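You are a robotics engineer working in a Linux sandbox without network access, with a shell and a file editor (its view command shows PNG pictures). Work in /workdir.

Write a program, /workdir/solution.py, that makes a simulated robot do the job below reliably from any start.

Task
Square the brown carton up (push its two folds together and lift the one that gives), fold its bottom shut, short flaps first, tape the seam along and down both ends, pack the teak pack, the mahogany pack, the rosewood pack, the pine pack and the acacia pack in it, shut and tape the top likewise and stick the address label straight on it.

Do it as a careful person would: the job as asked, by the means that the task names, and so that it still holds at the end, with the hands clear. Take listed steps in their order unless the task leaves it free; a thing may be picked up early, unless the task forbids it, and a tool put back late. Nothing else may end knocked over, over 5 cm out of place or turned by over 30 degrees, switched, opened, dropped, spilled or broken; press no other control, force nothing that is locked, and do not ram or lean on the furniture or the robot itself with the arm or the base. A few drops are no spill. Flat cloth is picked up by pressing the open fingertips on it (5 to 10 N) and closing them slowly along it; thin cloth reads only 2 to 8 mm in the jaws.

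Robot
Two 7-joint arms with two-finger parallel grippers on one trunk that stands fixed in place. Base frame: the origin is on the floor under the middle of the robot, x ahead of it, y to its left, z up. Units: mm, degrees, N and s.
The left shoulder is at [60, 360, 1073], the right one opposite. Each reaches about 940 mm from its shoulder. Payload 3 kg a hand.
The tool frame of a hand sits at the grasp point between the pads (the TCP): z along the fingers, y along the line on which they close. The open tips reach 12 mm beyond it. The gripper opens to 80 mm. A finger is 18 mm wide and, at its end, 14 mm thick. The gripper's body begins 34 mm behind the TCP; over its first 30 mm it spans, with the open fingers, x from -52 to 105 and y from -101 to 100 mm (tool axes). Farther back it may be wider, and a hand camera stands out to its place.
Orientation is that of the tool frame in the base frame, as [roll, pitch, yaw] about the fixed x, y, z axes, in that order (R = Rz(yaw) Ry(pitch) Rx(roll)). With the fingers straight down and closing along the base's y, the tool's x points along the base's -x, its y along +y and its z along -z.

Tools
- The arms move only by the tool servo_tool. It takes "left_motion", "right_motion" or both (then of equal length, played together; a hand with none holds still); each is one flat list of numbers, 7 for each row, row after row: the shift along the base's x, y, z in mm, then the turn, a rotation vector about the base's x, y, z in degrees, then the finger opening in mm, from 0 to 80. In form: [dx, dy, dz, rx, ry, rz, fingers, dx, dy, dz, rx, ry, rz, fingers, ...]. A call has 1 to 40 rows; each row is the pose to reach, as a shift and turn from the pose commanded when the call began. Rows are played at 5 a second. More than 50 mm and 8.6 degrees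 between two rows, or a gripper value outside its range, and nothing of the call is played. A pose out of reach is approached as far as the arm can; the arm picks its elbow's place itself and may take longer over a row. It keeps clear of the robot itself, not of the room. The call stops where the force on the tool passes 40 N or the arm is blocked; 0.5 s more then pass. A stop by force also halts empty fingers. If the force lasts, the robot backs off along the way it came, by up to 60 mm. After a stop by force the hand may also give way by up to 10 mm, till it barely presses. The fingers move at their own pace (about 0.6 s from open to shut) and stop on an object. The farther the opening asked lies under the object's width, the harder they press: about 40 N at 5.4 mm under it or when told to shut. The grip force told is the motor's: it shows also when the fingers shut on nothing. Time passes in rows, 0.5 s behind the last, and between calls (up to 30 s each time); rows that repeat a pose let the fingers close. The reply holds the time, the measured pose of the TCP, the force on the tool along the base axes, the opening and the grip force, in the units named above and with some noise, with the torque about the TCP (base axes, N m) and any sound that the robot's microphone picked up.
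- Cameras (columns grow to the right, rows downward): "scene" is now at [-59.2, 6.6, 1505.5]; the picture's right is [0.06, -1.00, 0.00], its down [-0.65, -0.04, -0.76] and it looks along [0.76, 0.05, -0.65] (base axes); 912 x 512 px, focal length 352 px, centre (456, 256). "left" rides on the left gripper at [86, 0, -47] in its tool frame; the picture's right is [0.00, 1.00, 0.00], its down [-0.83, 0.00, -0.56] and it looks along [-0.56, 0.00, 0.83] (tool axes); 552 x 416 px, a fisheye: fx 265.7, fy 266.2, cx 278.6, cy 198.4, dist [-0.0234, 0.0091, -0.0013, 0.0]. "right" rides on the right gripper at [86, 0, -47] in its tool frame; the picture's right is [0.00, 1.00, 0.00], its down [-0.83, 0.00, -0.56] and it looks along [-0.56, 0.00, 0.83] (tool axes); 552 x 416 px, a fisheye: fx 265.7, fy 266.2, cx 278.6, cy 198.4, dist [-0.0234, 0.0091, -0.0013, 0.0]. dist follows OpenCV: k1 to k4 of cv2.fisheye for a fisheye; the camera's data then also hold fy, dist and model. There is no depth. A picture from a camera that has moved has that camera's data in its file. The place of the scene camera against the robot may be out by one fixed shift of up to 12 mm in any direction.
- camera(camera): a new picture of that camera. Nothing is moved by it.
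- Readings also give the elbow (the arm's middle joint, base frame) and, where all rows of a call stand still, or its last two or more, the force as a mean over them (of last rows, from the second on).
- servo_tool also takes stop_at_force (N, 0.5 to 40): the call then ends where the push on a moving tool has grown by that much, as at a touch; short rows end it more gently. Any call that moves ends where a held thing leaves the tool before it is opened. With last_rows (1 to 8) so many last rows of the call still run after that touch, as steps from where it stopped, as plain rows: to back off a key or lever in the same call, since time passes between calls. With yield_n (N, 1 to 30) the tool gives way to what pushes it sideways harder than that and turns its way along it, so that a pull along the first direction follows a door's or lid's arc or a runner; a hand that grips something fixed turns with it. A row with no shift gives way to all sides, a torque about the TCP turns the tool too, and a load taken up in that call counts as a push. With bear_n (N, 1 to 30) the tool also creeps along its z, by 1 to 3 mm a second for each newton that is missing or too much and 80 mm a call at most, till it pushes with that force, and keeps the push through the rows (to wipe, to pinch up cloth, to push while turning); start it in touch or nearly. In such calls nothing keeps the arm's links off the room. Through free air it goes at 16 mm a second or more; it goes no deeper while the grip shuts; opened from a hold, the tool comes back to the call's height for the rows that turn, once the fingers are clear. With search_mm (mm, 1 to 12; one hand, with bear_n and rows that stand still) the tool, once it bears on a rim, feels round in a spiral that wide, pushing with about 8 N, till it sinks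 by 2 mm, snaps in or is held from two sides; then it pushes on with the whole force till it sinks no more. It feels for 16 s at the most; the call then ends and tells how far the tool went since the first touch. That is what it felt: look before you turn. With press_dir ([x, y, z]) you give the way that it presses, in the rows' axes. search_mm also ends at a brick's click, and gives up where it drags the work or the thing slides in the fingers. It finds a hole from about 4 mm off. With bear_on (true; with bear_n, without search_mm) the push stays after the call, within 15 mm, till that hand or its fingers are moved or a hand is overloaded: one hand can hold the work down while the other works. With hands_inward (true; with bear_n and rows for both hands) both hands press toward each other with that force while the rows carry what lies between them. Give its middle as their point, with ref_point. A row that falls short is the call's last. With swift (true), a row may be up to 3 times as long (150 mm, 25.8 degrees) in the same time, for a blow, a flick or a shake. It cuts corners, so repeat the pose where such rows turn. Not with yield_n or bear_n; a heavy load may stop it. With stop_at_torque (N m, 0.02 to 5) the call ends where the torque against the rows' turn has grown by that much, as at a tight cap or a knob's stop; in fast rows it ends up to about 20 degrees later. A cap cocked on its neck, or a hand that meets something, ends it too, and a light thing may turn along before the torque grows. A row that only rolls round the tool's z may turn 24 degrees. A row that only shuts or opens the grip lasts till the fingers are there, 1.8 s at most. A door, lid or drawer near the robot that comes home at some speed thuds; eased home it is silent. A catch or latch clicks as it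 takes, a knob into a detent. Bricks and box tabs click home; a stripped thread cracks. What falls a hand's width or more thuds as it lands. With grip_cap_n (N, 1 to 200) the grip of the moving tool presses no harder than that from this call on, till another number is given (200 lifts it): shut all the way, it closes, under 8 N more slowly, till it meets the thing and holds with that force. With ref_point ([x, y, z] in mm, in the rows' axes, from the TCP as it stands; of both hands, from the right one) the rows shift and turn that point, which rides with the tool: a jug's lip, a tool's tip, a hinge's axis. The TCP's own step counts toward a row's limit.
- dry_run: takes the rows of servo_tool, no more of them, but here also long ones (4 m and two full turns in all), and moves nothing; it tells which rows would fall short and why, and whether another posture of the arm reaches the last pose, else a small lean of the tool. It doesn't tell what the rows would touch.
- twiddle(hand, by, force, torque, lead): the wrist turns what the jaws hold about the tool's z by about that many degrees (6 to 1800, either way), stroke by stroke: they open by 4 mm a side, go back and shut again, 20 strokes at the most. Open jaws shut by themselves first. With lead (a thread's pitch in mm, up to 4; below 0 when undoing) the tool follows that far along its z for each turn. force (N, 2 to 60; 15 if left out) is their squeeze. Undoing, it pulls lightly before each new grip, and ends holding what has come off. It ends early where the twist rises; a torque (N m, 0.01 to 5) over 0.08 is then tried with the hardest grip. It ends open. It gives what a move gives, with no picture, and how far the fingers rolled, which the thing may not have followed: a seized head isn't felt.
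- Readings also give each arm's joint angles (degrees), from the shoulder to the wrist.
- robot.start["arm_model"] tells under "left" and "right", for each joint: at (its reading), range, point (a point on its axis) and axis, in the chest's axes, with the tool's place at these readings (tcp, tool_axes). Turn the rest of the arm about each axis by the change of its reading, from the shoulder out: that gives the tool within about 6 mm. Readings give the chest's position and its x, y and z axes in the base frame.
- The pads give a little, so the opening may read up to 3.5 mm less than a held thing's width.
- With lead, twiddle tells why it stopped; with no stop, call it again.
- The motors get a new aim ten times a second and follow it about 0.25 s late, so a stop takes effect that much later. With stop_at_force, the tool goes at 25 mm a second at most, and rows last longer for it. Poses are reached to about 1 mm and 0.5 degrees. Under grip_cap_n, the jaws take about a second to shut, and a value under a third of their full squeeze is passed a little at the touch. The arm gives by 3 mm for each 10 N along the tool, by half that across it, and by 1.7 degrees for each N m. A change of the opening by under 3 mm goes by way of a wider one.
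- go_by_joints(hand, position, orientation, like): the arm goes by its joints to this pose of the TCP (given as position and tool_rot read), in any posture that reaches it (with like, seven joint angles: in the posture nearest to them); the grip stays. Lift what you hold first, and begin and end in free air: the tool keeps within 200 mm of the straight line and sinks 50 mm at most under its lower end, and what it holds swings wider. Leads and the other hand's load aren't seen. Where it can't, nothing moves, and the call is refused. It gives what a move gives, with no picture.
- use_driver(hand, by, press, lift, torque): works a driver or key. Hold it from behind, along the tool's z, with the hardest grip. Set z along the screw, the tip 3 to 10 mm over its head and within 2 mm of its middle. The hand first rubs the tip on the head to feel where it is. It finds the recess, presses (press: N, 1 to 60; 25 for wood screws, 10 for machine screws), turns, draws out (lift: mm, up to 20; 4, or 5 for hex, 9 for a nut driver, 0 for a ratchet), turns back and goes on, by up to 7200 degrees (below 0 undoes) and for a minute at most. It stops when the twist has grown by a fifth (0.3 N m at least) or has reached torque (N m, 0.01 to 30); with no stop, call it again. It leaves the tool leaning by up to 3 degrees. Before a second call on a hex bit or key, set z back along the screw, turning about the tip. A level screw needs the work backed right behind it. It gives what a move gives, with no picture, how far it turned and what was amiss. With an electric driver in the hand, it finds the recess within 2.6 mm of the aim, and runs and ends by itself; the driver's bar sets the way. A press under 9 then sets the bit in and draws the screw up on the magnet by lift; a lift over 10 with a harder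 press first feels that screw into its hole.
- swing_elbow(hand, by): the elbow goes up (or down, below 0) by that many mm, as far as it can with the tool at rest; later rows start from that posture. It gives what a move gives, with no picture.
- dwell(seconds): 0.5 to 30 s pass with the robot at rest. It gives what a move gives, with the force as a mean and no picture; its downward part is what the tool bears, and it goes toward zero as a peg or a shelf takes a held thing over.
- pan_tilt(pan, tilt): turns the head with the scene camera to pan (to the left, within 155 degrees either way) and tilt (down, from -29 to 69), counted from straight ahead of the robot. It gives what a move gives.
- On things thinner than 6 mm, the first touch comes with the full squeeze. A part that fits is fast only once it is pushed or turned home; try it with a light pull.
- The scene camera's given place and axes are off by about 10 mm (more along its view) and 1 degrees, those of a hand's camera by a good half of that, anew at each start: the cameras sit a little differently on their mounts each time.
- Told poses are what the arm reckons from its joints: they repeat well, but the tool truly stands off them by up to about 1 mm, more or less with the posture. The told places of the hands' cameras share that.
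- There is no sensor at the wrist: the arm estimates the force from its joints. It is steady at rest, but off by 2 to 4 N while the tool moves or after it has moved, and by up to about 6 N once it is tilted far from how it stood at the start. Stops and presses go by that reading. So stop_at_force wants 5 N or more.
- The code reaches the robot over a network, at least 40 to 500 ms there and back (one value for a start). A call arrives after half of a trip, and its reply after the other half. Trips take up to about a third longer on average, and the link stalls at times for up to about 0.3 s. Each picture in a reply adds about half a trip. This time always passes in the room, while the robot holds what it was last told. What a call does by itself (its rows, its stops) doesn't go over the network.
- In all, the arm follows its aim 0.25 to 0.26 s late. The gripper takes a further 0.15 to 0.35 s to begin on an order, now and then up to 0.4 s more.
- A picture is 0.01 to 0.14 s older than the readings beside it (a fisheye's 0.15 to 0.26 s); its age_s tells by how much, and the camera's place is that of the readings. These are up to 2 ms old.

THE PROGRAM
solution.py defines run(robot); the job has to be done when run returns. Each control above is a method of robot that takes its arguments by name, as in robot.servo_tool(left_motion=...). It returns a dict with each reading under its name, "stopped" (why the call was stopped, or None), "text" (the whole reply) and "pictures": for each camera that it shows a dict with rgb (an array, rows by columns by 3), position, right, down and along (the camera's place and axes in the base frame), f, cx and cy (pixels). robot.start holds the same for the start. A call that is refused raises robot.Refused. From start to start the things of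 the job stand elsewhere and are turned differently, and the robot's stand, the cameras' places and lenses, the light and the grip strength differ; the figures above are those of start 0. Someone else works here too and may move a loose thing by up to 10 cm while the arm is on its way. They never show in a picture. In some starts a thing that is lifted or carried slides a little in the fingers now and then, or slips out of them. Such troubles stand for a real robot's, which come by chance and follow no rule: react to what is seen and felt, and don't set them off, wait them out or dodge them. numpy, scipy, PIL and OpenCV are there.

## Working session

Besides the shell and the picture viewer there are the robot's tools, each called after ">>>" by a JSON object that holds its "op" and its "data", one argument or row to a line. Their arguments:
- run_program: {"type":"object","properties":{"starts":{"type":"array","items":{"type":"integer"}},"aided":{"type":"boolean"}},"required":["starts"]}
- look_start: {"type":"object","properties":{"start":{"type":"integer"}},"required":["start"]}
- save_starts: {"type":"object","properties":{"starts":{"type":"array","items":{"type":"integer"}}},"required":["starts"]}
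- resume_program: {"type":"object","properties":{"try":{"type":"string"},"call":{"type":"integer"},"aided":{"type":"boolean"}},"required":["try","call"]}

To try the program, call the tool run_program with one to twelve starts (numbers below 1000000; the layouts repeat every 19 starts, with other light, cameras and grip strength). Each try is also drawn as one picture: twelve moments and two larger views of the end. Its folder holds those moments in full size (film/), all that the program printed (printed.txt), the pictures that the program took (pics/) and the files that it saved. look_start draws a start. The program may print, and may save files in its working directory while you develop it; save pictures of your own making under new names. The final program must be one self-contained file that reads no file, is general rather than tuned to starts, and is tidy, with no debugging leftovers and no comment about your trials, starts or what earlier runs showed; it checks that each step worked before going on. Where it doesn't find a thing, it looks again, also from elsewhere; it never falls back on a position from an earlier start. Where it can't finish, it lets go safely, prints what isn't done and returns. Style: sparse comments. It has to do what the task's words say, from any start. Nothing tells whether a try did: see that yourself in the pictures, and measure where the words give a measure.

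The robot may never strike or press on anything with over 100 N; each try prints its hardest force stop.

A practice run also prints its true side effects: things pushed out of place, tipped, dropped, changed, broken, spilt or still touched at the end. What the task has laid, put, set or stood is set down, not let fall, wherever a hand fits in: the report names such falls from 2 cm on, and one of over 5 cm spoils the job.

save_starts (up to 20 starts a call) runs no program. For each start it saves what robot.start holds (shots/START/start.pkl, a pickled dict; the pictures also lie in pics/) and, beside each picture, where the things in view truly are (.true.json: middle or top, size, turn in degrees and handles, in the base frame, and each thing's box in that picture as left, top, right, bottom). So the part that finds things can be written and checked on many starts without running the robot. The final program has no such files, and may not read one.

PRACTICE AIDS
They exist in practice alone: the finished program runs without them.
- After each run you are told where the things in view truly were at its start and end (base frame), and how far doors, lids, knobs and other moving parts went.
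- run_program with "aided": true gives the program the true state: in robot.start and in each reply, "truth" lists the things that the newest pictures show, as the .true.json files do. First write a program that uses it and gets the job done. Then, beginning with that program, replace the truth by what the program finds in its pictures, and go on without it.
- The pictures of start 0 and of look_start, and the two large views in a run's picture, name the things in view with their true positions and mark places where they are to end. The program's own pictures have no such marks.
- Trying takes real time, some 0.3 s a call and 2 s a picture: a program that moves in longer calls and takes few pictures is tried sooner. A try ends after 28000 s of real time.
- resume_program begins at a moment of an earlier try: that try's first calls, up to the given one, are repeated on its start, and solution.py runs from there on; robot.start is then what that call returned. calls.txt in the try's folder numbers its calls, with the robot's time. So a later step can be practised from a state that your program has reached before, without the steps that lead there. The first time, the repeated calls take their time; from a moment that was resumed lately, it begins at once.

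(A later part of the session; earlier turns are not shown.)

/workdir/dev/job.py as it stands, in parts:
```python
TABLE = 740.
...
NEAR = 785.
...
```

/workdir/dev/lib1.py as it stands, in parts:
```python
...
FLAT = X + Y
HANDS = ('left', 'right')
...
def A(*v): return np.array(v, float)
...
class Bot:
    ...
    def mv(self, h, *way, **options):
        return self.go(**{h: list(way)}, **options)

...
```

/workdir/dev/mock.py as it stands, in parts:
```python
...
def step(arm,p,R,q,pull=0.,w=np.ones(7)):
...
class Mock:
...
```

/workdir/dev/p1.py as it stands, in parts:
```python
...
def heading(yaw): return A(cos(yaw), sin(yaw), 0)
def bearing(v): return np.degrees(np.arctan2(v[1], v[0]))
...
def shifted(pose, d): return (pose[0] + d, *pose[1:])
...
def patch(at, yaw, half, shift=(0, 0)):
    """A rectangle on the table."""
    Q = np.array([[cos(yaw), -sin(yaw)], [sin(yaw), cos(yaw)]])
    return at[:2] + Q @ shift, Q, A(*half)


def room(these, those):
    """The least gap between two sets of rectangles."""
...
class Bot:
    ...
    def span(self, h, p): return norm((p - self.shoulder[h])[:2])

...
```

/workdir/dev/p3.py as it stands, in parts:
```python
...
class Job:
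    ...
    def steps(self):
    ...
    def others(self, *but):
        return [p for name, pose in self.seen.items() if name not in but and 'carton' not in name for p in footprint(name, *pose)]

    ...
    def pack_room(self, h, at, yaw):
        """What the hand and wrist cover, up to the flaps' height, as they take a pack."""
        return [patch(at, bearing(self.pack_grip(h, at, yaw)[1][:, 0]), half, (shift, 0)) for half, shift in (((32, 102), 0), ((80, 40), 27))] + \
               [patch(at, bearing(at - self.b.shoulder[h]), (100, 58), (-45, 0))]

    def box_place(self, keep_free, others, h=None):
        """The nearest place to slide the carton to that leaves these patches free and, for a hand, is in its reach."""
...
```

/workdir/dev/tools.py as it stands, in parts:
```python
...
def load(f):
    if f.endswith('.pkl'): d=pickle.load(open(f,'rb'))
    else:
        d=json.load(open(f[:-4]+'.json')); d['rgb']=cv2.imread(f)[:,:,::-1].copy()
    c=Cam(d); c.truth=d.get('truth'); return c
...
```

```bash
cd /workdir/dev; sed -n 380,730p p3.py
```

```text
            b.go(*map(list, zip(*[hands(*p) for p in path])), **options)

        def touch(t):
            if t <= 90:
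                d = lerp(t, [0, 90], [56, 45])
                return A(d * sin(t) - CARD * cos(t), d * cos(t) + CARD * sin(t))
            a = lerp(t, [90, 130, 150, 165], [45, 45, 32, 24])
            return A(a, CARD / sin(t) - (a - 14) * np.tan(np.radians(t - 90)))

        b.reach(box.rim[2] + 130, **dict(zip(HANDS, hands(-25, 100))))
        both([(-25, 60)], step=15)
        press = A(-.6, -.8) * push
        both([(-6, 56), *map(touch, (*range(0, 130, 6), *np.linspace(130, most, 8))), touch(most) + press / 2, touch(most) + press], hold=2)
        felt = min(norm(b.give(h)) for h in HANDS)
        b.robot.dwell(seconds=wait)
        both([*map(touch, np.linspace(most, 90, 6)), (42, 20), (35, 50), (0, 120)], step=25)
        expect(felt > 2, "a short flap wasn't under the finger")

    def fold_long(self):
        b, box = self.b, self.see_box().facing(SEAM)

        def hands(t, pre, d=58):
            poses = []
            for n in (box.n, -box.n):
                R = frame(-Z * cos(30) - n * sin(30), n)
                along, out = Z * cos(t) - n * sin(t), n * cos(t) + Z * sin(t)
                poses.append((box.rim + Z * 3.5 + n * WIDE + along * d + out * (CARD + 9 * abs(R[:, 0] @ out) - pre) - R[:, 2] * 12, R, 60))
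            return poses

        def both(path, **options):
            b.go(*map(list, zip(*[hands(*p) for p in path])), **options)

        b.reach(box.rim[2] + 135, **dict(zip(HANDS, hands(0, -20, 100))))
        both([(0, -18)], step=15)
        both([(0, -5), *[(t, 1) for t in range(0, 91, 5)], (90, 4)], hold=5)
        gives = [b.give(h)[2] for h in HANDS]
        both([*[(t, -3) for t in range(85, 36, -8)], (37, -25, 110)])
        expect(min(gives) > 1.5 and max(gives) < 9, "the long flaps don't lie flat")

    # Taping

    def gun_shift(self, at, yaw, walls):
        """The least shift of the gun that leaves the hand room beside the label feeder."""
        tall = footprint('label', *self.seen['label']) + walls

        def cost(d):
            hand = room([patch(at + d, yaw, (45, 101), (-62, -17))], tall)
            return norm(d) + 6 * max(0, 8 - hand) + 9 * max(0, 5 - room(footprint('tape gun', at + d, yaw), tall))
        return min((heading(yaw + t) * d for t in range(0, 360, 30) for d in range(0, 101, 10)), key=cost)

    def see_gun(self):
        return self.locate('tape gun', lambda at, yaw: {'right': eye_pose(at - heading(yaw) * 125 + Z * 235, yaw, 0)}, 950)

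    def slide_gun(self, at, yaw, by):
        b, u = self.b, heading(yaw)
        pose = at + Z * 46 - u * 45 + heading(yaw - 90) * 17, frame(-Z, -u), 50
        b.mv('right', up(pose, 30))
        b.mv('right', pose, hold=1, stop_at_force=15)
        b.grip('right', 0, hold=2)
        expect(b.holds('right'), "the gun's handle isn't between the fingers")
        b.mv('right', shifted(pose, by)[:2], step=8, hold=1)
        b.grip('right', 50)
        b.mv('right', up(b.aim['right'], 60))
        self.seen['tape gun'] = at + by, yaw

    def take_gun(self, box):
        b, (at, yaw) = self.b, self.see_gun()
        by = self.gun_shift(at, yaw, box.base)
        if norm(by):
            self.slide_gun(at, yaw, by)
            self.gun_slid += 0 if self.gun_rest else by
            at, yaw = self.see_gun()
        self.gun_rest = self.gun_rest or (at, yaw)
        b.mv('right', up(gun_pick(at, yaw), 45))
        b.mv('right', gun_pick(at, yaw), hold=1, stop_at_force=15)
        b.grip('right', 0, hold=3)
        if not 18 < b.gap('right') < 26:
            b.grip('right', 60)
            raise Trouble("the gun's handle isn't between the fingers")

    def bear(self, pose, normal, give):
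        """Presses the roller on a face till the arm gives by that much; tells how far past the pose its aim then is."""
        depth = give
        for _ in range(6):
            self.b.mv('right', shifted(pose, -normal * depth), step=3, hold=2)
            short = give - self.b.give('right') @ normal
            if abs(short) < .8:
                return depth
            depth += 1.1 * short
        raise Trouble("the roller doesn't find the carton")

    def lay_strip(self, box, roller, begin, whole):
        b, end = self.b, BASE[0] + 13
        sink = self.bear(roller(begin, 13, -10), Z, 4.2)
        if whole:
            b.mv('right', roller(15, 13 - sink, -10), step=8, hold=1)
            expect('rip' in b.sounds, "the tape doesn't take")
            b.mv('left', seam_hold(box, 5), shifted(seam_hold(box, 40), box.s * 25), shifted(seam_hold(box, 60), box.s * 30 + box.n * 150),
                 side_hold(box, 50, 45), side_hold(box, 8), step=30)
            b.mv('left', side_hold(box, -7), step=5, hold=1)
            sink += self.bear(roller(15, 17.2 - sink, -10), Z, 4.2) - 4.2
        b.mv('right', roller(end - 18, 13 - sink, -10), step=8, hold=1)
        r = 18.5 - sink
        try:
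            b.mv('right', *[roller(BASE[0] + r * sin(a), r * cos(a), -10 - 80 * a / 90) for a in (0, 22, 45, 68, 90)], roller(BASE[0] + r, -9, -90))
            wall = BASE[0] + r - 1.5
            wall -= self.bear(roller(wall, -9, -90), box.s, 3.6)
            b.mv('right', roller(wall, -52, -90), step=4, hold=2)
            b.sounds.clear()
            b.mv('right', roller(wall + 9, -54, -75), roller(wall + 8, -54, -60), roller(wall + 5, -54, -48))
            for a, lean in ((1.5, -42), (-2.5, -40), (-6.5, -38)):
                if 'snap' not in b.sounds:
                    b.mv('right', roller(wall + a, -54, lean), step=4, turn=3, hold=1)
        finally:
            if b.holds('right'):
                b.mv('right', shifted(b.aim['right'], box.s * 36), roller(end + 30, 60, -30), step=25)

    def tape(self, whole):
        """Lays a strip toward the robot and down the near end: over the whole seam, or from its last third."""
        b, box = self.b, self.see_box().facing(SEAM)
        self.box, begin = box, -88 if whole else 35
        hold = seam_hold if whole else side_hold

        def roller(a, z, lean):
            u, w = box.s * sin(lean) - Z * cos(lean), box.s * cos(lean) + Z * sin(lean)
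            return gun_grip(u, w, box.top + box.s * a + Z * z - u * 179 - w * 33)

        self.take_gun(box)
        rest = gun_pick(*self.gun_rest)[:2]
        beside = shifted(roller(-20, 60, -20), -box.n * 190)
        level = A(650, beside[0][1] - 60, max(1060, beside[0][2])), rest[1]
        back = [up(rest, 25)]
        try:
            b.reach(box.top[2] + 130, left=hold(box, 70))
            b.mv('left', hold(box, -7), step=10)
            b.mv('right', up(b.aim['right'], 60), step=10)
            back = [level, at_height(rest, 960), *back]
            b.mv('right', at_height(b.aim['right'], 960), level, beside, roller(begin, 60, -10))
            back = [shifted(roller(100, 70, -25), -box.n * 120), beside, *back]
            b.mv('right', roller(begin, 24, -10), step=15)
            b.sounds.clear()
            self.lay_strip(box, roller, begin, whole)
        finally:
            if b.holds('right'):
                b.mv('right', up(b.aim['right'], 15), *back)
                b.mv('right', up(rest, 1), step=6, hold=1)
                b.grip('right', 50)
                self.seen['tape gun'], self.gun_rest = self.gun_rest, None
                b.go(*[at_height(b.aim[h], box.top[2] + 60) for h in HANDS], step=25)
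        self.check_tape(box, begin)

    def check_tape(self, box, begin):
        self.b.reach(box.top[2] + 110, left=PARK['left'], right=eye_pose(box.top + box.s * 250 + Z * 190, SEAM - 180, -8))
        cam = self.b.shoot('right')
        for line in (plane(box.top, box.n, box.s, (-55, -11, 11, 55), np.arange(begin + 25, LONG - 5, 3)),
                     plane(box.top + box.s * BASE[0], box.n, -Z, (-55, -11, 11, 55), np.arange(10, 40, 2))):
            yellow = cam.at(cam.tint[2], line)
            expect(np.mean(yellow[:, 1:3].min(1) - yellow[:, ::3].mean(1) > .12) > .85, "the tape doesn't cover the seam and the end")

    def tidy(self):
        if norm(self.gun_slid) > 15:
            self.slide_gun(*self.see_gun(), -self.gun_slid)
            self.gun_slid = np.zeros(3)
        self.b.park()

    # Packing

    def pack_grip(self, h, at, yaw):
        return min(((at + Z * 25, frame(-Z, heading(yaw + k)), 66) for k in (0, 180)), key=lambda p: abs(self.b.roll(h, p) + 20))

    def pack_room(self, h, at, yaw):
        """What the hand and wrist cover, up to the flaps' height, as they take a pack."""
        return [patch(at, bearing(self.pack_grip(h, at, yaw)[1][:, 0]), half, (shift, 0)) for half, shift in (((32, 102), 0), ((80, 40), 27))] + \
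               [patch(at, bearing(at - self.b.shoulder[h]), (100, 58), (-45, 0))]

    def box_place(self, keep_free, others, h=None):
        """The nearest place to slide the carton to that leaves these patches free and, for a hand, is in its reach."""
        box = self.box.facing(90)
        for c in [box.c] + sorted((A(x, y, TABLE) for x in (645, 675) for y in range(-160, 321, 20)), key=lambda c: norm(c - box.c)):
            moved = c is not box.c
            base = [patch(c, 90, BASE)] if moved else box.base
            if (not h or self.b.span(h, c + X * 30) < NEAR - 10 * moved) and room(base, keep_free) > 6 + 10 * moved:
                if not moved or room([patch(p, 90, BASE) for p in np.linspace(c, box.c, 6, endpoint=False)], others) > 10:
                    return c

    def plan_pack(self, wood):
        """Which hand takes the pack, whereto it is drawn first if it is too far, and where the carton has to stand for that."""
        at, yaw = self.seen[wood]
        others, plans = self.others(wood), []
        for h in HANDS:
            S, far = self.b.shoulder[h] * FLAT + Z * TABLE, self.b.span(h, at)
            if far < NEAR + 8:
                c = self.box_place(self.pack_room(h, at, yaw), self.others(), h)
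                plans += [] if c is None else [(norm(c - self.box.c) + far / 10, h, None, c)]
            elif far < 900:
                for turn in range(-10, 11, 2):
                    to = S + heading(bearing(at - S) + turn) * (NEAR - 12)
                    free = room([patch(p, yaw, (48, 23)) for p in np.linspace(to, at, 6, endpoint=False)], others)
                    arm = [patch(p, bearing(at - S), (60 + 2 * (far - NEAR) / 1.5, 102), (-2 * (far - NEAR) / 1.5, 0)) for p in (at, to)]
                    c = self.box_place(arm, self.others())
                    then = self.box_place(self.pack_room(h, to, yaw), others, h)
                    if free > 0 and c is not None and then is not None:
                        plans.append((300 + 3 * norm(to - at) + 20 * max(0, 20 - free) + norm(c - self.box.c) + norm(then - c), h, to, c))
        expect(plans, f'the {wood} pack is out of reach')
        return min(plans, key=lambda p: p[0])[1:]

    def draw_in(self, h, at, to):
        """Slides a far pack nearer under the fingertips."""
        b, out = self.b, unit((at - self.b.shoulder[h]) * FLAT)
        tilt = lerp(b.span(h, at), [790, 830, 860, 885], [8, 18, 30, 42])
        R = frame(-Z * cos(tilt) + out * sin(tilt), out)

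        def tip(p, z): return p + Z * (PACK + z) - R @ A(-9, 0, 12), R, 6

        b.reach(985, **{h: tip(at - out * 90, 200)})
        b.mv(h, tip(at - out * 60, 80), tip(at - out * 15, 25), step=25)
        b.mv(h, tip(at, 6), tip(at, -4), step=4, hold=1)
        b.mv(h, tip(to, -4), step=10, hold=1)
        b.mv(h, tip(to, 10), tip(to - out * 20, 200), step=25)

    def pack(self, wood):
        b = self.b

        def afar(at, _):
            out = bearing(at - b.shoulder[h])
            return {h: eye_pose(at - heading(out) * max(110, b.span(h, at) - 660) + Z * 310, out, 0)}

        self.see_box()
        for _ in range(10):
            if wood not in self.seen:
                return
            (at, yaw), (h, to, c) = self.seen[wood], self.plan_pack(wood)
            if norm(c - self.box.c):
                self.swing(90, c)
                continue
            b.park(*set(HANDS) - {h})
            if norm(self.locate(wood, afar, 985)[0] - at) > 8:
                continue
            if to is None:
                self.move_pack(h, wood)
            else:
                self.draw_in(h, self.seen[wood][0], to)
                self.seen[wood] = to, yaw
                self.locate(wood, afar, 985)
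        raise Trouble(f"the {wood} pack doesn't come within reach")

    def move_pack(self, h, wood):
        b, (parts, yaws), (at, yaw) = self.b, LOOKS[wood], self.seen[wood]
        pick = self.pack_grip(h, at, yaw)
        b.reach(975, **{h: up(pick, 100)})
        found = find([b.shoot(h)], parts, at, 130, yaws)
        self.seen[wood] = found or self.seen[wood]
        if found and norm(found[0] - at) < 12 and abs(wrap(found[1] - yaw, 180)) < 10:
            pick = turned(pick, at, rot(Z, wrap(found[1] - yaw, 180)), found[0] - at)
            b.mv(h, up(pick, 30))
            b.mv(h, pick, hold=1, stop_at_force=15)
            b.grip(h, 0, hold=3)
            expect(41 < b.gap(h) < 50, f"the {wood} pack isn't between the fingers")
            b.mv(h, up(pick, 50)[:2], step=12)
            self.stow(h, wood, pick[:2])

    def stow(self, h, wood, pick):
        """The first two packs go to the carton's ends, the others on a stack between them: that leaves the short flaps room to bend."""
        b, box, slot = self.b, self.box.facing(90), WOODS.index(wood)
        inward = box.s * (-1 if h == 'left' else 1)

        def inside(a, z, opening=None, off=26.5, lean=0):
            return box.c + box.n * off + inward * a + Z * z, frame(-Z + inward * sin(lerp(a, [17, 26], [0, 8])) - box.n * sin(lean), -box.n), opening

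        try:
            b.reach(975, **{h: inside(0, 215, off=12, lean=6)})
            b.mv(h, inside(0, 146, off=12, lean=6), inside(0, 146, off=33, lean=6), inside(0, 118, off=31, lean=3), step=5, stop_at_force=12)
        except Trouble:
            if b.holds(h):
                b.reach(975, **{h: up(pick, 30)})
                b.mv(h, pick, step=8, hold=1)
                b.grip(h, 66)
            elif room([patch(b.pos(h), 0, (1, 1))], box.base) < -30:
                del self.seen[wood]
            raise
        del self.seen[wood]
        a = 0 if slot > 1 else 26 if (slot == 0) == (h == 'left') else -21
        low = max(34, FLOOR + 25 + PACK * (slot - 2))
        with contextlib.suppress(Trouble):
            b.mv(h, inside(0, max(70, low + 12)), inside(a, low + 12), step=12, hold=1)
            b.mv(h, inside(a, low), step=4, hold=1)
        b.grip(h, 58)
        if a:
            back, on = (-19, 17) if a > 0 else (26, -19)
            with contextlib.suppress(Trouble):
                b.mv(h, inside(a, 55), inside(back, 55, 0), step=20, hold=2)
                b.mv(h, inside(back, 34), inside(on, 34), step=8)
                b.mv(h, *[inside(on, 34, opening) for opening in (20, 40, 60, 72, 80)], hold=2)
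            b.mv(h, inside(0, 36, 60))
        b.mv(h, inside(0, 235), step=30)

    # Labelling

    def label(self):
        """Pinches the label's free end, lets it hang, sets its other end on a long flap and lays it down from there."""
        b, box = self.b, self.see_box().facing(SEAM)

        def fingers(at, yaw):
            """Skewed so that they don't line up with the forearm."""
            off = yaw - bearing(at - b.shoulder['right'])
            side = 1 if off > 4 else -1
            return side, max(0, .8 * (32 - side * off))

        def pinch(at, yaw, back, z, opening=0, pitch=38):
            return label_grip(at + Z * (FEEDER + z) - heading(yaw) * (41 + back), heading(yaw), pitch, *fingers(at, yaw), opening)

        b.park('left')
        found = self.locate('label', lambda *p: {'right': pinch(*p, 20, 130, 80, 80)}, 950)
        side, skew = fingers(*found)
        b.reach(940, right=pinch(*found, 40, 130, 36, 75))
        b.mv('right', pinch(*found, 40, 60, 36), pinch(*found, 35, 1, 36), step=25)
        b.mv('right', pinch(*found, 0, 1, 36), step=8, hold=1)
        b.mv('right', pinch(*found, 0, 8, 16), pinch(*found, -2, 14), hold=3)
        b.mv('right', *[pinch(*found, back, z) for back, z in ((3, 22), (10, 45), (20, 110))], step=6)
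        b.mv('right', pinch(*found, 20, 200, 0, 75))
        u, middle = box.s * side, box.top - box.n * 43

        def lay(t, z=0, opening=0, ahead=0):
            crease = middle + u * (57 - 76 * cos(t) + ahead) + Z * (76 * sin(t) + z)
            return label_grip(crease - u * 27 * cos(85) + Z * 27 * sin(85), u, 85, side, skew, opening)

        def rub(a, w, z=-3):
            return label_grip(middle + u * a + box.n * w + Z * z, u, 90, side, 0)

        b.reach(1010, right=lay(85, 25))
        b.mv('right', *[lay(t, -2) for t in (85, 78, 70, 62, 54, 46, 38, 30, 22, 14, 7, 0)], step=5, hold=1)
        b.mv('right', *[lay(0, 0, opening, 9) for opening in (20, 20, 50, 50, 80, 80)], lay(0, 35, 80, 9), step=10)
        b.mv('right', rub(20, 0, 50), rub(20, 0, 8), hold=1)
        b.mv('right', rub(20, 0), rub(-42, 0), rub(-42, 24), rub(42, 24), rub(42, -24), rub(-42, -24), rub(-42, -24, 20), step=7)
        b.reach(box.top[2] + 60, right=eye_pose(middle + box.s * 90 + Z * 200, SEAM - 180, 0))
        stuck = find([b.shoot('right')], [Part('white', (0, 0), (114.6, 76.6), [box.top[2] + 1 - TABLE])], middle, 60, range(-90, 90, 3))
        expect(stuck and abs(wrap(stuck[1] - box.yaw, 180)) < 8, "the label isn't straight on the carton")


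def run(robot):
    job = Job(robot)
    steps = job.steps()
    for k, (_, step, *arguments) in enumerate(steps):
        why = job.attempt(step, *arguments)
        if why:
            print(f'Stopped: {why}. Not done:', '; '.join(name for name, *_ in steps[k:]))
            return
    print('The carton is packed, taped and labelled.')
```

```bash
cd /workdir/dev; cat dbg.py mock.py scan.py kin.py off.py; nproc; free -g
```

```text
# ---- dev only
import pickle, sys
np.set_printoptions(precision=1, suppress=True, linewidth=250)
_log = open('log.txt', 'w', buffering=1)
_S = {'n': 0, 'truth': {}, 'b': None}
def L(*a): print(*a, file=_log)
def _who():
    f, out = sys._getframe(2), []
    while f:
        if f.f_code.co_name in Job.__dict__ and f.f_code.co_name != 'attempt': out.append('%s:%d' % (f.f_code.co_name, f.f_lineno))
        f = f.f_back
    return '<'.join(out[:2])
def _tell(T):
    out = []
    for t in T:
        n = t['name'].replace('brown carton', 'C')
        if 'now' in t:
            if 'flap' in n and abs(t['now']) < .5 or n in ('C back wall', 'C right wall'): continue
            out.append('%s %.1f' % (n[2:].replace(' flap', '').replace('bottom', 'B').replace('top', 'T'), t['now']))
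        elif n == 'C inside': out.append('in %s %s' % (t['top'], t['yaw']))
        elif 'pack' in n and t['foot_top_z'][0] > 741: out.append('%s %s %s %s' % (n[:2], t['centre'], t['yaw'], t['tilt']))
    return '; '.join(sorted(out))
class _Spy:
    def __init__(s, r): s.r, s.start, s.Refused = r, r.start, r.Refused
    def __getattr__(s, k):
        def f(**a):
            _S['n'] += 1
            try: return getattr(s.r, k)(**a)
            except s.Refused as e:
                L('REFUSED', k, e); _S['n'] -= 1; raise
        return f
_play = Bot.play
def _p(b, rows, **o):
    try: _play(b, rows, **o)
    except Trouble as e:
        L('  !!', e, [l[:300] for l in b.last['text'].split('\n') if 'as far as' in l or 'stopped' in l]); raise
    finally:
        L('#%d t=%.0f %s' % (_S['n'], b.last['time'], _who()), *['| %s %s g%s F%s %.1f/%.0f q%s' % (h[0], b.pos(h).round(), b.give(h), A(*b.last[h + '_contact_force']).round(), b.gap(h), b.last[h + '_grip_force'], A(*b.last[h + '_joint angles']).astype(int)) for h in rows],
          *[l for l in b.last['text'].split('\n') if l.startswith('heard')])
Bot.play = _p
_shoot = Bot.shoot
def _s(b, c):
    new = c not in b.pictures; cam = _shoot(b, c); _S['b'] = b
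    if new:
        T = b.last.get('truth') or []
        _S['truth'].update({t['name']: t for t in T})
        pickle.dump({**cam.pic, 'truth': T, 'fix': b.mount.get(c), 'table': b.table.get(c)}, open('%03d%s.pkl' % (_S['n'], c[0]), 'wb'))
        L('  pic %03d%s' % (_S['n'], c[0]), _who(), _tell(T))
    return cam
Bot.shoot = _s
def _f(cams, parts, at, within, yaws):
    score, a, y = search(cams, parts, at, within, yaws)
    a2, y2, fit = refine(cams, parts, a, y)
    k = next((n for n, v in LOOKS.items() if v[0] is parts), 'box' if parts[0].colour == 'brown' else 'label')
    name, dy = {'flat carton': ('brown carton', 90), 'open carton': ('brown carton', 90), 'box': ('brown carton inside', 0), 'tape gun': ('red tape gun', 0), 'label': ('address label', 90)}.get(k, (k + ' pack', 0))
    t = _S['truth'].get(name)
    err = t and ('err', (a2 - A(*t.get('centre', t.get('top'))))[:2], '%.1f' % wrap(y2 - t['yaw'] - dy, 180))
    L('  find %s x%d score %.2f fit %.2f' % (k, len(cams), score, fit), a2[:2], '%.1f' % y2, *(err or ()))
    return _find(cams, parts, at, within, yaws)
_find, find = find, _f
_attempt = Job.attempt
def _a(j, step, *a):
    def wrapped(*a):
        L('STEP', step.__name__, a, 'call', _S['n'])
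        pickle.dump({'job': {k: v if k != 'box' or v is None else (v.c, v.yaw, v.hinge) for k, v in j.__dict__.items() if k != 'b'}, 'mount': j.b.mount, 'table': j.b.table}, open('state%03d.pk' % _S['n'], 'wb'))
        try: return step(*a)
        except Exception as e:
            L('TROUBLE', repr(e)); print('t=%.0f #%d %s: %s' % (j.b.last['time'], _S['n'], step.__name__, str(e)[:70])); raise
    return _attempt(j, wrapped, *a)
Job.attempt = _a
_run = run
def run(robot): _run(_Spy(robot))
# kinematic stand-in for the robot (dev only)
import pickle, numpy as np
from scipy.spatial.transform import Rotation as Rot
def unit(v): return np.asarray(v,float)/np.linalg.norm(v)
exec(open('/workdir/dev/kin.py').read())
def step(arm,p,R,q,pull=0.,w=np.ones(7)):
    q=q.copy(); mid=(arm.lo+arm.hi)/2; half=(arm.hi-arm.lo)/2
    for i in range(30):
        P,Q,ax,pt=arm.fk(q)
        e=np.r_[(p-P)/1000,Rot.from_matrix(R@Q.T).as_rotvec()*.3]
        if i and np.abs(e).max()<2e-4: break
        J=np.r_[np.cross(ax,P-pt).T/1000,ax.T*.3]
        ww=w.copy()
        for _ in range(3):
            Ji=(J*ww).T@np.linalg.inv((J*ww)@J.T+1e-5*np.eye(6))
            dq=np.degrees(Ji@e)
            if i==0 and pull: dq+=(np.eye(7)-Ji@J)@(-pull*(q-arm.rest))
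            dq*=min(1,8/max(np.abs(dq).max(),1e-9))
            hit=((q+dq<arm.lo)|(q+dq>arm.hi))&(ww>0)
            if not hit.any(): break
            ww[hit]=0
        q=np.clip(q+dq,arm.lo,arm.hi)
    return q,np.linalg.norm(e[:3])*1000,np.degrees(np.linalg.norm(e[3:])/.3)
class Mock:
    class Refused(Exception): pass
    def __init__(s,n,pull=0.):
        s.start=pickle.load(open('/workdir/shots/%d/start.pkl'%n,'rb')); s.pull=pull
        s.arm={h:Arm(s.start,h) for h in ('left','right')}
        s.q={h:np.array(s.start[h+'_joint angles'],float) for h in s.arm}
        for h in s.arm: s.arm[h].rest=np.array([0,0,0,110,0,50,0.])
        s.cmd={h:s.arm[h].fk(s.q[h])[:2] for h in s.arm}; s.g={h:80 for h in s.arm}; s.t=0; s.trace=[]; s.bad=[]
    def reply(s,text=''):
        r={'time':s.t,'stopped':None,'text':text,'pictures':{}}
        for h in s.arm:
            p,R=s.cmd[h]
            r.update({h+'_position':list(p),h+'_tool_rot':list(Rot.from_matrix(R).as_euler('xyz',degrees=True)),h+'_joint angles':list(s.q[h]),h+'_finger_gap':s.g[h],h+'_contact_force':[0,0,0],h+'_torque':[0,0,0],h+'_grip_force':0,h+'_elbow':list(s.arm[h].fk(s.q[h])[3][3])})
        return r
    def servo_tool(s,left_motion=None,right_motion=None,**k):
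        M={h:np.reshape(m,(-1,7)) for h,m in (('left',left_motion),('right',right_motion)) if m is not None}
        base=dict(s.cmd)
        for i in range(len(next(iter(M.values())))):
            for h,m in M.items():
                p=base[h][0]+m[i,:3]; R=Rot.from_rotvec(m[i,3:6],degrees=True).as_matrix()@base[h][1]
                s.q[h],ep,er=step(s.arm[h],p,R,s.q[h],s.pull); s.cmd[h]=(p,R); s.g[h]=m[i,6]
                if ep>2 or er>1.5: s.bad.append((round(s.t,1),h,p.round(),round(ep),round(er),s.q[h].round()))
            s.t+=.2; s.trace.append((s.t,dict(s.q)))
        s.t+=.7
        return s.reply()
    def dwell(s,seconds): s.t+=seconds; return s.reply()
    def swing_elbow(s,hand,by):
        a=s.arm[hand]; q=s.q[hand]; z0=a.fk(q)[3][3][2]
        for i in range(150):
            P,Q,ax,pt=a.fk(q); J=np.r_[np.cross(ax,P-pt).T/1000,ax.T*.3]; N=np.linalg.svd(J)[2][-1]
            g=(np.cross(ax[:3],pt[3]-pt[:3])[:,2]@N[:3])*np.sign(by)
            if abs(g)<4 or abs(pt[3][2]-z0)>=abs(by): break
            q2,ep,er=step(a,*s.cmd[hand],q+N*np.sign(g)*2)
            if ep>1 or (q2<=a.lo+.5).any() or (q2>=a.hi-.5).any(): break
            q=q2
        s.q[hand]=q; s.t+=1.5
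        return s.reply()
import sys; sys.path.insert(0,'/workdir/dev')
from mock import Mock
import re
exec(re.sub(r'; assert .*','',open('/workdir/solution.py').read()))
def log(b,name=None): pass
def ft(b,tag): pass
Bot.show=lambda *a: None
def margins(m):
    w={}
    for t,q in m.trace:
        for h in HANDS:
            a=m.arm[h]; d=np.minimum(q[h]-a.lo,a.hi-q[h]); d[3]=min(q[h][3]-30,174-q[h][3])
            if d.min()<w.get(h,(99,))[0]: w[h]=(int(d.min()),'q%d'%(d.argmin()+1))
    return ' '.join('%s%3d%s'%(h[0],*w[h]) for h in w)+('!' if m.bad else ' ')
class Arm:
    def __init__(s, start, h):
        m = start['arm_model'][h]
        C = np.array(start['chest axes'], float).T; o = np.array(start['chest position'], float)
        s.at = np.array(m['at']); s.lo, s.hi = np.array(m['range']).T
        s.axis = np.array([unit(C @ a) for a in m['axis']]); s.point = o + np.array(m['point']) @ C.T
        s.tcp = o + C @ m['tcp']; s.R0 = Rot.from_matrix(C @ np.array(m['tool_axes']).T).as_matrix()
    def fk(s, q):
        R = np.eye(3); t = np.zeros(3); ax = []; pt = []
        for a, p, Ri in zip(s.axis, s.point, Rot.from_rotvec(s.axis * np.radians(q - s.at)[:, None]).as_matrix()):
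            ax.append(R @ a); pt.append(R @ p + t); t = t + R @ (p - Ri @ p); R = R @ Ri
        return R @ s.tcp + t, R @ s.R0, np.array(ax), np.array(pt)
    def ik(s, p, R, q, n=60, margin=3):
        q = np.array(q, float); mid = (s.lo + s.hi) / 2; half = (s.hi - s.lo) / 2
        for i in range(n):
            P, Q, ax, pt = s.fk(q)
            e = np.r_[(p - P) / 300, Rot.from_matrix(R @ Q.T).as_rotvec()]
            if np.abs(e).max() < 1e-3: break
            J = np.r_[np.cross(ax, P - pt).T / 300, ax.T]
            u = (q - mid) / half
            w = np.ones(7)
            for _ in range(2):
                Jw = J * w
                dq = np.degrees(w * (Jw.T @ np.linalg.solve(Jw @ Jw.T + 1e-3 * np.eye(6), e)))
                w = np.where((np.abs(u) > .8) & (dq * u > 0), np.clip((1 - margin / half - np.abs(u)) * 5, 0, 1), 1)
            q = np.clip(q + dq * min(1, 15 / np.abs(dq).max()), s.lo + margin, s.hi - margin)
        return q, np.linalg.norm(e[:3]) * 300, np.degrees(np.linalg.norm(e[3:]))
import glob, os, time, json, pickle
for f in ('p1','p2','p3'): exec(open('/workdir/dev/%s.py'%f).read())
def pk(run,name): return pickle.load(open('/workdir/runs/%s/%s.pkl'%(run,name),'rb'))
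def tr(pic,name): return next((t for t in pic['truth'] if t['name']==name),None)
def save(ims,cols=None,f='/workdir/pics/m.png'):
    if not isinstance(ims,list): ims=[ims]
    ims=[np.nan_to_num(i) if i.ndim==3 else np.repeat(np.nan_to_num(i)[...,None],3,2) for i in ims]
    cols=cols or len(ims); h=max(i.shape[0] for i in ims); w=max(i.shape[1] for i in ims)
    W=np.zeros((h*((len(ims)+cols-1)//cols),w*cols,3),np.uint8)
    for k,i in enumerate(ims): W[(k//cols)*h:(k//cols)*h+i.shape[0],(k%cols)*w:(k%cols)*w+i.shape[1]]=np.clip(i,0,255)
    cv2.imwrite(f,W[:,:,::-1])
def fixes(run):
    f='/workdir/runs/%s/fix.pkl'%run
    if not os.path.exists(f):
        pickle.dump({h:mount_error([pk(run,os.path.basename(g)[:-4]) for g in sorted(glob.glob('/workdir/runs/%s/c%s?.pkl'%(run,h)))])[0] for h in 'lr'},open(f,'wb'))
    return pickle.load(open(f,'rb'))
def truths(run,pat='*'):
    T={}
    for g in sorted(glob.glob('/workdir/runs/%s/%s.pkl'%(run,pat))):
        if 'fix' in g: continue
        for t in pickle.load(open(g,'rb')).get('truth') or []: T[t['name']]=t
    return T
def shot(n,c):
    f='/workdir/shots/%d/pics/000_%s'%(n,c); d=json.load(open(f+'.json')); d['rgb']=cv2.imread(f+'.png')[:,:,::-1].copy(); d['position']=A(*d['position']); return d
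_T={}
def cam(run,name,h):
    if (run,h) not in _T:
        names=['s0'] if h=='s' else [os.path.basename(g)[:-4] for g in sorted(glob.glob('/workdir/runs/%s/c%s?.pkl'%(run,h)))]
        fx=fixes(run).get(h,np.zeros(6)); cs=[Cam(pk(run,n),fx) for n in names]
        _T[run,h]=fx,table_colour(cs,cs[0].eye[1])
    return Cam(pk(run,name),*_T[run,h])
def draw(c,parts,at,yaw,s=2,crop=True):
    im=cv2.resize(c.rgb,None,fx=s,fy=s,interpolation=cv2.INTER_CUBIC); Q=rot(Z,yaw); U=[]
    for p in parts:
        for uv in c.px(p.outline((c.eye-at*FLAT)@Q)[0]@Q.T+at*FLAT):
            uv=(uv+.5)*s-.5; U.append(uv); cv2.circle(im,tuple(int(round(v)) for v in uv),1,(0,255,0),-1)
    lo=np.maximum(np.min(U,0)-30,0).astype(int); hi=(np.max(U,0)+30).astype(int)
    im=im[lo[1]:hi[1],lo[0]:hi[0]] if crop else im
    return im[::-1,::-1] if c.dist is not None else im
np.set_printoptions(precision=1, suppress=True, linewidth=200)
2
               total        used        free      shared  buff/cache   available
Mem:               3           0           3           0           0           3
Swap:              0           0           0
```

```bash
cd /workdir/dev; python3 - <<'E'
import pickle, numpy as np
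np.set_printoptions(precision=0, suppress=True, linewidth=200)
L=pickle.load(open('layouts.pkl','rb'))
for k in sorted(L):
    print(k, ' '.join('%s(%d,%d,%d)'%(n[:3],*v[0][:2],v[1]) for n,v in L[k].items()))
E
cat > scan2.py <<'E'
# mock scan of the whole Job with stubbed perception (dev only)
import sys; sys.path.insert(0,'/workdir/dev')
from mock import Mock
import pickle
for f in ('p1','p2','p3'): exec(open('/workdir/dev/%s.py'%f).read())
np.set_printoptions(precision=0, suppress=True, linewidth=200)
LAY=pickle.load(open('/workdir/dev/layouts.pkl','rb'))
def margins(m,i0=0):
    w={}
    for t,q in m.trace[i0:]:
        for h in HANDS:
            a=m.arm[h]; d=np.minimum(q[h]-a.lo,a.hi-q[h]); d[3]=min(q[h][3]-30,174-q[h][3])
            if d.min()<w.get(h,(99,))[0]: w[h]=(int(d.min()),'q%d'%(d.argmin()+1))
    return w
_expect=expect
def expect(ok,why):
    if 'out of reach' in why: _expect(ok,why)
class C: pic=None; table=None; tint=[0,0,0]
C.at=lambda s,im,P: np.zeros(P.shape[:2])
Bot.shoot=lambda b,c: C()
Bot.holds=lambda b,h: b.aim[h][2]==0
Bot.gap=lambda b,h: 22
Job.bear=lambda j,pose,n,g: (j.b.mv('right',shifted(pose,-n*g),step=3,hold=2),g)[1]
mount_error=lambda p: np.zeros(6); table_colour=lambda *a: None; Cam=lambda *a: None
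W={}
def find(cams,parts,at,within,yaws):
    j=W['job']; name=next((n for n,v in LOOKS.items() if v[0] is parts),None)
    if name is None: return (j.box.c,j.box.yaw)
    if name in j.seen: return j.seen[name]
    return W['lay'][name]
def scan(n,only=None,verbose=False):
    m=Mock(n); j=Job(m); W['job']=j; lay=W['lay']={k:(A(v[0][0],v[0][1],TABLE),v[1]) for k,v in LAY[n].items()}
    if 'tape gun' not in lay: lay['tape gun']=(A(739,-276,TABLE),-7) if n==0 else (A(750,lay['flat carton'][0][1]-370,TABLE),0)
    out=[]; W['m']=m; W['spans']=[]
    for name,step,*a in j.steps():
        i0,b0,t0=len(m.trace),len(m.bad),m.t
        try: step(*a)
        except Trouble as e: out.append('%s TROUBLE %s'%(name,e)); j.seen.pop(a[0] if a else '',None)
        W['spans'].append((name,i0,len(m.trace)))
        w=margins(m,i0); low={h:v for h,v in w.items() if v[0]<6}
        if low or len(m.bad)>b0 or verbose: out.append('  %s %.0fs %s %s'%(name,m.t-t0,low,m.bad[b0:b0+1]+m.bad[-1:] if len(m.bad)>b0 else ''))
    print('L%d t=%.0f place'%(n,m.t),j.place[:2]); print('\n'.join(out)); sys.stdout.flush()
if __name__=='__main__':
    for n in map(int,sys.argv[1:]): scan(n,verbose=len(sys.argv)==2)
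E
time python3 scan2.py 6
```

```text
0 lab(842,-448,-8) fla(724,95,-11) tea(670,475,52) mah(655,333,58) ros(792,330,-28) pin(915,256,43) aca(804,466,-22)
1 tap(811,-135,2) lab(768,-362,29) fla(659,211,15) tea(600,557,80) mah(616,440,13) ros(752,439,52) pin(943,470,-6) aca(826,591,49)
2 lab(669,-447,20) fla(722,126,-6) tea(594,321,5) mah(711,325,-84) ros(800,383,-78) pin(903,399,80) aca(626,454,85) tap(746,-259,3)
3 lab(638,-445,-11) tea(639,352,-6) mah(659,476,-8) ros(923,191,55) pin(894,432,85) aca(755,384,-87) fla(721,106,-4) tap(760,-259,7)
4 lab(762,-547,-32) tea(635,435,49) mah(619,256,59) ros(776,222,5) pin(868,345,70) aca(741,386,-89) fla(718,23,-16)
5 lab(725,-465,0) fla(730,65,0) tea(605,280,-86) mah(594,399,38) ros(734,265,15) pin(894,352,53) aca(697,413,-74) tap(737,-302,5)
6 tap(744,-363,5) lab(725,-515,0) fla(730,15,0) tea(581,299,86) mah(701,301,-25) ros(857,191,-42) pin(723,445,13) aca(824,328,15)
7 tap(764,-197,-3) lab(803,-354,-1) fla(670,198,21) tea(601,392,-12) mah(785,446,76) ros(922,576,-89) pin(898,431,-19) aca(760,574,7)
8 lab(691,-468,26) fla(675,90,1) tea(782,499,1) mah(911,298,-10) ros(922,152,62) pin(615,455,81) aca(727,353,-34) tap(794,-266,0)
9 tap(755,-256,-2) lab(703,-440,14) fla(670,78,15) tea(672,445,30) mah(612,311,-68) ros(846,200,81) pin(939,395,67) aca(776,380,73)
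10 tap(807,-302,20) lab(688,-508,8) fla(659,54,5) tea(621,258,57) mah(859,233,-63) ros(889,369,-49) pin(882,-46,58) aca(605,427,75)
11 tap(749,-463,2) lab(661,-645,16) fla(719,-96,-20) tea(910,169,28) mah(682,279,29) ros(745,131,-26) pin(914,-123,84) aca(879,298,-28)
12 lab(746,-459,7) fla(679,92,-2) tea(598,352,39) mah(794,278,71) ros(913,333,4) pin(878,498,-48) aca(626,533,84)
13 tap(744,-163,5) lab(725,-315,0) fla(730,215,0) tea(592,481,45) mah(929,425,-86) ros(718,420,-58) pin(942,312,-87) aca(678,602,55)
14 lab(694,-554,-19) fla(677,-6,-2) tea(602,220,72) mah(740,256,67) ros(925,171,72) pin(873,297,-81) aca(746,436,-64) tap(774,-403,0)
15 tap(863,-229,-2) lab(661,-381,-38) fla(667,157,7) tea(632,587,-43) mah(608,383,-39) ros(722,421,78) pin(825,380,71) aca(893,241,-54)
16 tap(746,-345,-10) lab(848,-537,-10) fla(678,31,-9) tea(574,236,-63) mah(697,392,-80) ros(833,373,83) pin(895,67,66) aca(685,233,72)
17 tap(744,-363,5) lab(725,-515,0) fla(730,15,0) tea(595,256,-13) mah(921,215,-13) ros(780,193,-85) pin(834,353,69) aca(650,412,38)
18 tap(800,-272,5) lab(640,-434,-9) tea(602,391,68) mah(682,352,86) ros(773,336,-80) pin(910,178,85) aca(877,351,13) fla(706,122,-13)
L6 t=1299 place [675. -20.]
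  find the things 32s {} 
  square the carton 80s {} 
  stand it bottom up 26s {} 
  fold the bottom's short flaps 37s {} 
  turn the carton 35s {} 
  fold the bottom's long flaps 15s {} 
  tape the bottom's seam and one end 102s {} 
  turn the carton round 62s {} 
  tape the bottom's other end 69s {} 
  turn the carton 43s {} 
  lay it on its side 23s {} 
  stand it upright 35s {} 
  pack the teak pack 61s {} 
  pack the mahogany pack 54s {} 
  pack the rosewood pack 96s {} 
  pack the pine pack 47s {} 
  pack the acacia pack 47s {} 
  bring the carton to the middle 29s {} 
  fold the top's short flaps 47s {} 
  turn the carton 35s {} 
  fold the top's long flaps 16s {} 
  tape the top's seam and one end 88s {} 
  turn the carton round 62s {} 
  tape the top's other end 68s {} 
  stick the label on 74s {} 
  put the tape gun back 17s {} 
real	0m3.183s
user	0m3.273s
sys	0m0.052s
```

```bash
cd /workdir/dev; (python3 scan2.py 0 1 2 3 4 5 7 8 9 > s1.txt &  python3 scan2.py 10 11 12 13 14 15 16 17 18 > s2.txt; wait); cat s1.txt s2.txt | cut -c1-330
```

```text
L0 t=1238 place [675. -20.]

L1 t=1276 place [675.  70.]
  tape the top's seam and one end 90s {'left': (5, 'q7')} 
L2 t=1276 place [675.   0.]

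L3 t=1281 place [675. -20.]

L4 t=1245 place [675. -20.]

L5 t=1263 place [675. -20.]

L7 t=1204 place [675.  50.]
pack the rosewood pack TROUBLE the rosewood pack is out of reach
L8 t=1346 place [675. -20.]

L9 t=1341 place [675. -10.]

L10 t=1405 place [675. -20.]

L11 t=1347 place [675. -20.]
  tape the bottom's seam and one end 103s {'right': (4, 'q4')} 
  tape the bottom's other end 71s {'right': (4, 'q4')} 
pack the rosewood pack TROUBLE the rosewood pack is out of reach
L12 t=1293 place [675. -20.]

L13 t=1343 place [675. 120.]
  tape the top's seam and one end 88s {'left': (1, 'q7')} 
  stick the label on 66s {'right': (-3, 'q4')} [(1291.8, 'right', array([ 725.,   85., 1010.]), 33, 1, array([ 45.,  63., -18.,  31.,  -5.,  94., -58.])), (1297.7, 'right', array([696.,  83., 946.]), 3, 0, array([ 48.,  68., -23.,  31.,   0.,  91., -56.]))]
L14 t=1355 place [675. -20.]

L15 t=1246 place [675. -20.]

L16 t=1331 place [675. -20.]

L17 t=1198 place [675. -20.]
pack the mahogany pack TROUBLE the mahogany pack is out of reach
L18 t=1342 place [675. -20.]
```

```bash
cd /workdir/dev; cat > t6.py <<'E'
exec(open('scan2.py').read().split("if __name__")[0])
pp=Job.plan_pack
def dbg(self,wood):
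    try: return pp(self,wood)
    except Trouble:
        at,yaw=self.seen[wood]; others=self.others(wood); print(wood,at,yaw,'box',self.box.c,{k:v[0][:2] for k,v in self.seen.items()})
        for h in HANDS:
            S, far = self.b.shoulder[h] * FLAT + Z * TABLE, self.b.span(h, at); print(h,far)
            if far<NEAR+8: print('  ',self.box_place(self.pack_room(h, at, yaw), self.others(), h), room(self.box.base,self.pack_room(h,at,yaw)))
            elif far<900:
              for turn in range(-10, 11, 2):
                    to = S + heading(bearing(at - S) + turn) * (NEAR - 12)
                    free = room([patch(p, yaw, (48, 23)) for p in np.linspace(to, at, 6, endpoint=False)], others)
                    arm = [patch(p, bearing(at - S), (60 + 2 * (far - NEAR) / 1.5, 102), (-2 * (far - NEAR) / 1.5, 0)) for p in (at, to)]
                    print('  ',turn,to,round(free),self.box_place(arm, self.others()),self.box_place(self.pack_room(h, to, yaw), others, h))
        raise
Job.plan_pack=dbg
for n in (7,11,17): scan(n)
E
python3 t6.py | cut -c1-250
```

```text
rosewood [922. 576. 740.] -89.0 box [675.  50. 740.] {'flat carton': array([670., 198.]), 'tape gun': array([ 759., -188.]), 'label': array([ 803., -354.]), 'rosewood': array([922., 576.]), 'pine': array([898., 431.]), 'acacia': array([760., 574.]), 
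left 888.8446658443758
   -10 [826. 414. 740.] -36 [675.  50. 740.] [675.  50. 740.]
   -8 [824. 441. 740.] -29 [675.  50. 740.] [675.  50. 740.]
   -6 [820. 468. 740.] -12 [675.  50. 740.] [675.  50. 740.]
   -4 [816. 494. 740.] 0 [675.  50. 740.] [675.  50. 740.]
   -2 [811. 521. 740.] -14 [675.  50. 740.] [675.  50. 740.]
   0 [805. 547. 740.] -29 [675.  50. 740.] [675.  50. 740.]
   2 [798. 573. 740.] -35 [675.  50. 740.] [675.  50. 740.]
   4 [790. 598. 740.] -43 [675.  50. 740.] [675.  50. 740.]
   6 [781. 623. 740.] -27 [675.  50. 740.] [675.  50. 740.]
   8 [772. 648. 740.] -14 [675.  50. 740.] [675.  50. 740.]
   10 [761. 673. 740.] -10 [675.  50. 740.] [675.  50. 740.]
right 1272.5898160837214
L7 t=1204 place [675.  50.]
pack the rosewood pack TROUBLE the rosewood pack is out of reach
rosewood [745. 131. 740.] -26.0 box [675. -70. 740.] {'flat carton': array([719., -96.]), 'tape gun': array([ 763., -437.]), 'label': array([ 661., -645.]), 'rosewood': array([745., 131.]), 'pine': array([ 914., -123.]), 'acacia': array([879., 298.])
left 722.1696545826334
   None -27.954869419765515
right 842.7152603341178
   -10 [752. -28. 740.] 101 None None
   -8 [740.  -4. 740.] 122 None None
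   -6 [728.  20. 740.] 144 None None
   -4 [714.  43. 740.] 166 None None
   -2 [700.  65. 740.] 176 None None
   0 [684.  87. 740.] 174 None None
   2 [668. 109. 740.] 172 None None
   4 [652. 130. 740.] 170 None [ 675. -160.  740.]
   6 [634. 150. 740.] 169 None [ 675. -120.  740.]
   8 [616. 170. 740.] 167 None [675. -70. 740.]
   10 [597. 189. 740.] 166 None [675. -70. 740.]
L11 t=1347 place [675. -20.]
  tape the bottom's seam and one end 103s {'right': (4, 'q4')} 
  tape the bottom's other end 71s {'right': (4, 'q4')} 
pack the rosewood pack TROUBLE the rosewood pack is out of reach
mahogany [921. 215. 740.] -13.0 box [675. -30. 740.] {'flat carton': array([730.,  15.]), 'tape gun': array([ 741., -323.]), 'label': array([ 725., -515.]), 'mahogany': array([921., 215.]), 'rosewood': array([780., 193.]), 'pine': array([834., 353.])
left 873.0090606631754
   -10 [784. 103. 740.] -25 None None
   -8 [792. 128. 740.] -32 [ 675. -120.  740.] None
   -6 [800. 154. 740.] -42 [645. -80. 740.] [645. -80. 740.]
   -4 [807. 180. 740.] -50 [675. -60. 740.] [675. -60. 740.]
   -2 [813. 206. 740.] -42 [675. -30. 740.] [675. -30. 740.]
   0 [817. 232. 740.] -29 [675. -30. 740.] [675. -30. 740.]
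   2 [821. 259. 740.] -6 [675. -30. 740.] [675. -30. 740.]
   4 [824. 286. 740.] -6 [675. -30. 740.] [675. -30. 740.]
   6 [827. 312. 740.] -32 [675. -30. 740.] [675. -30. 740.]
   8 [828. 339. 740.] -59 [675. -30. 740.] [675. -30. 740.]
   10 [828. 366. 740.] -63 [675. -30. 740.] [675. -30. 740.]
right 1035.3206363248055
L17 t=1198 place [675. -20.]
pack the mahogany pack TROUBLE the mahogany pack is out of reach
```

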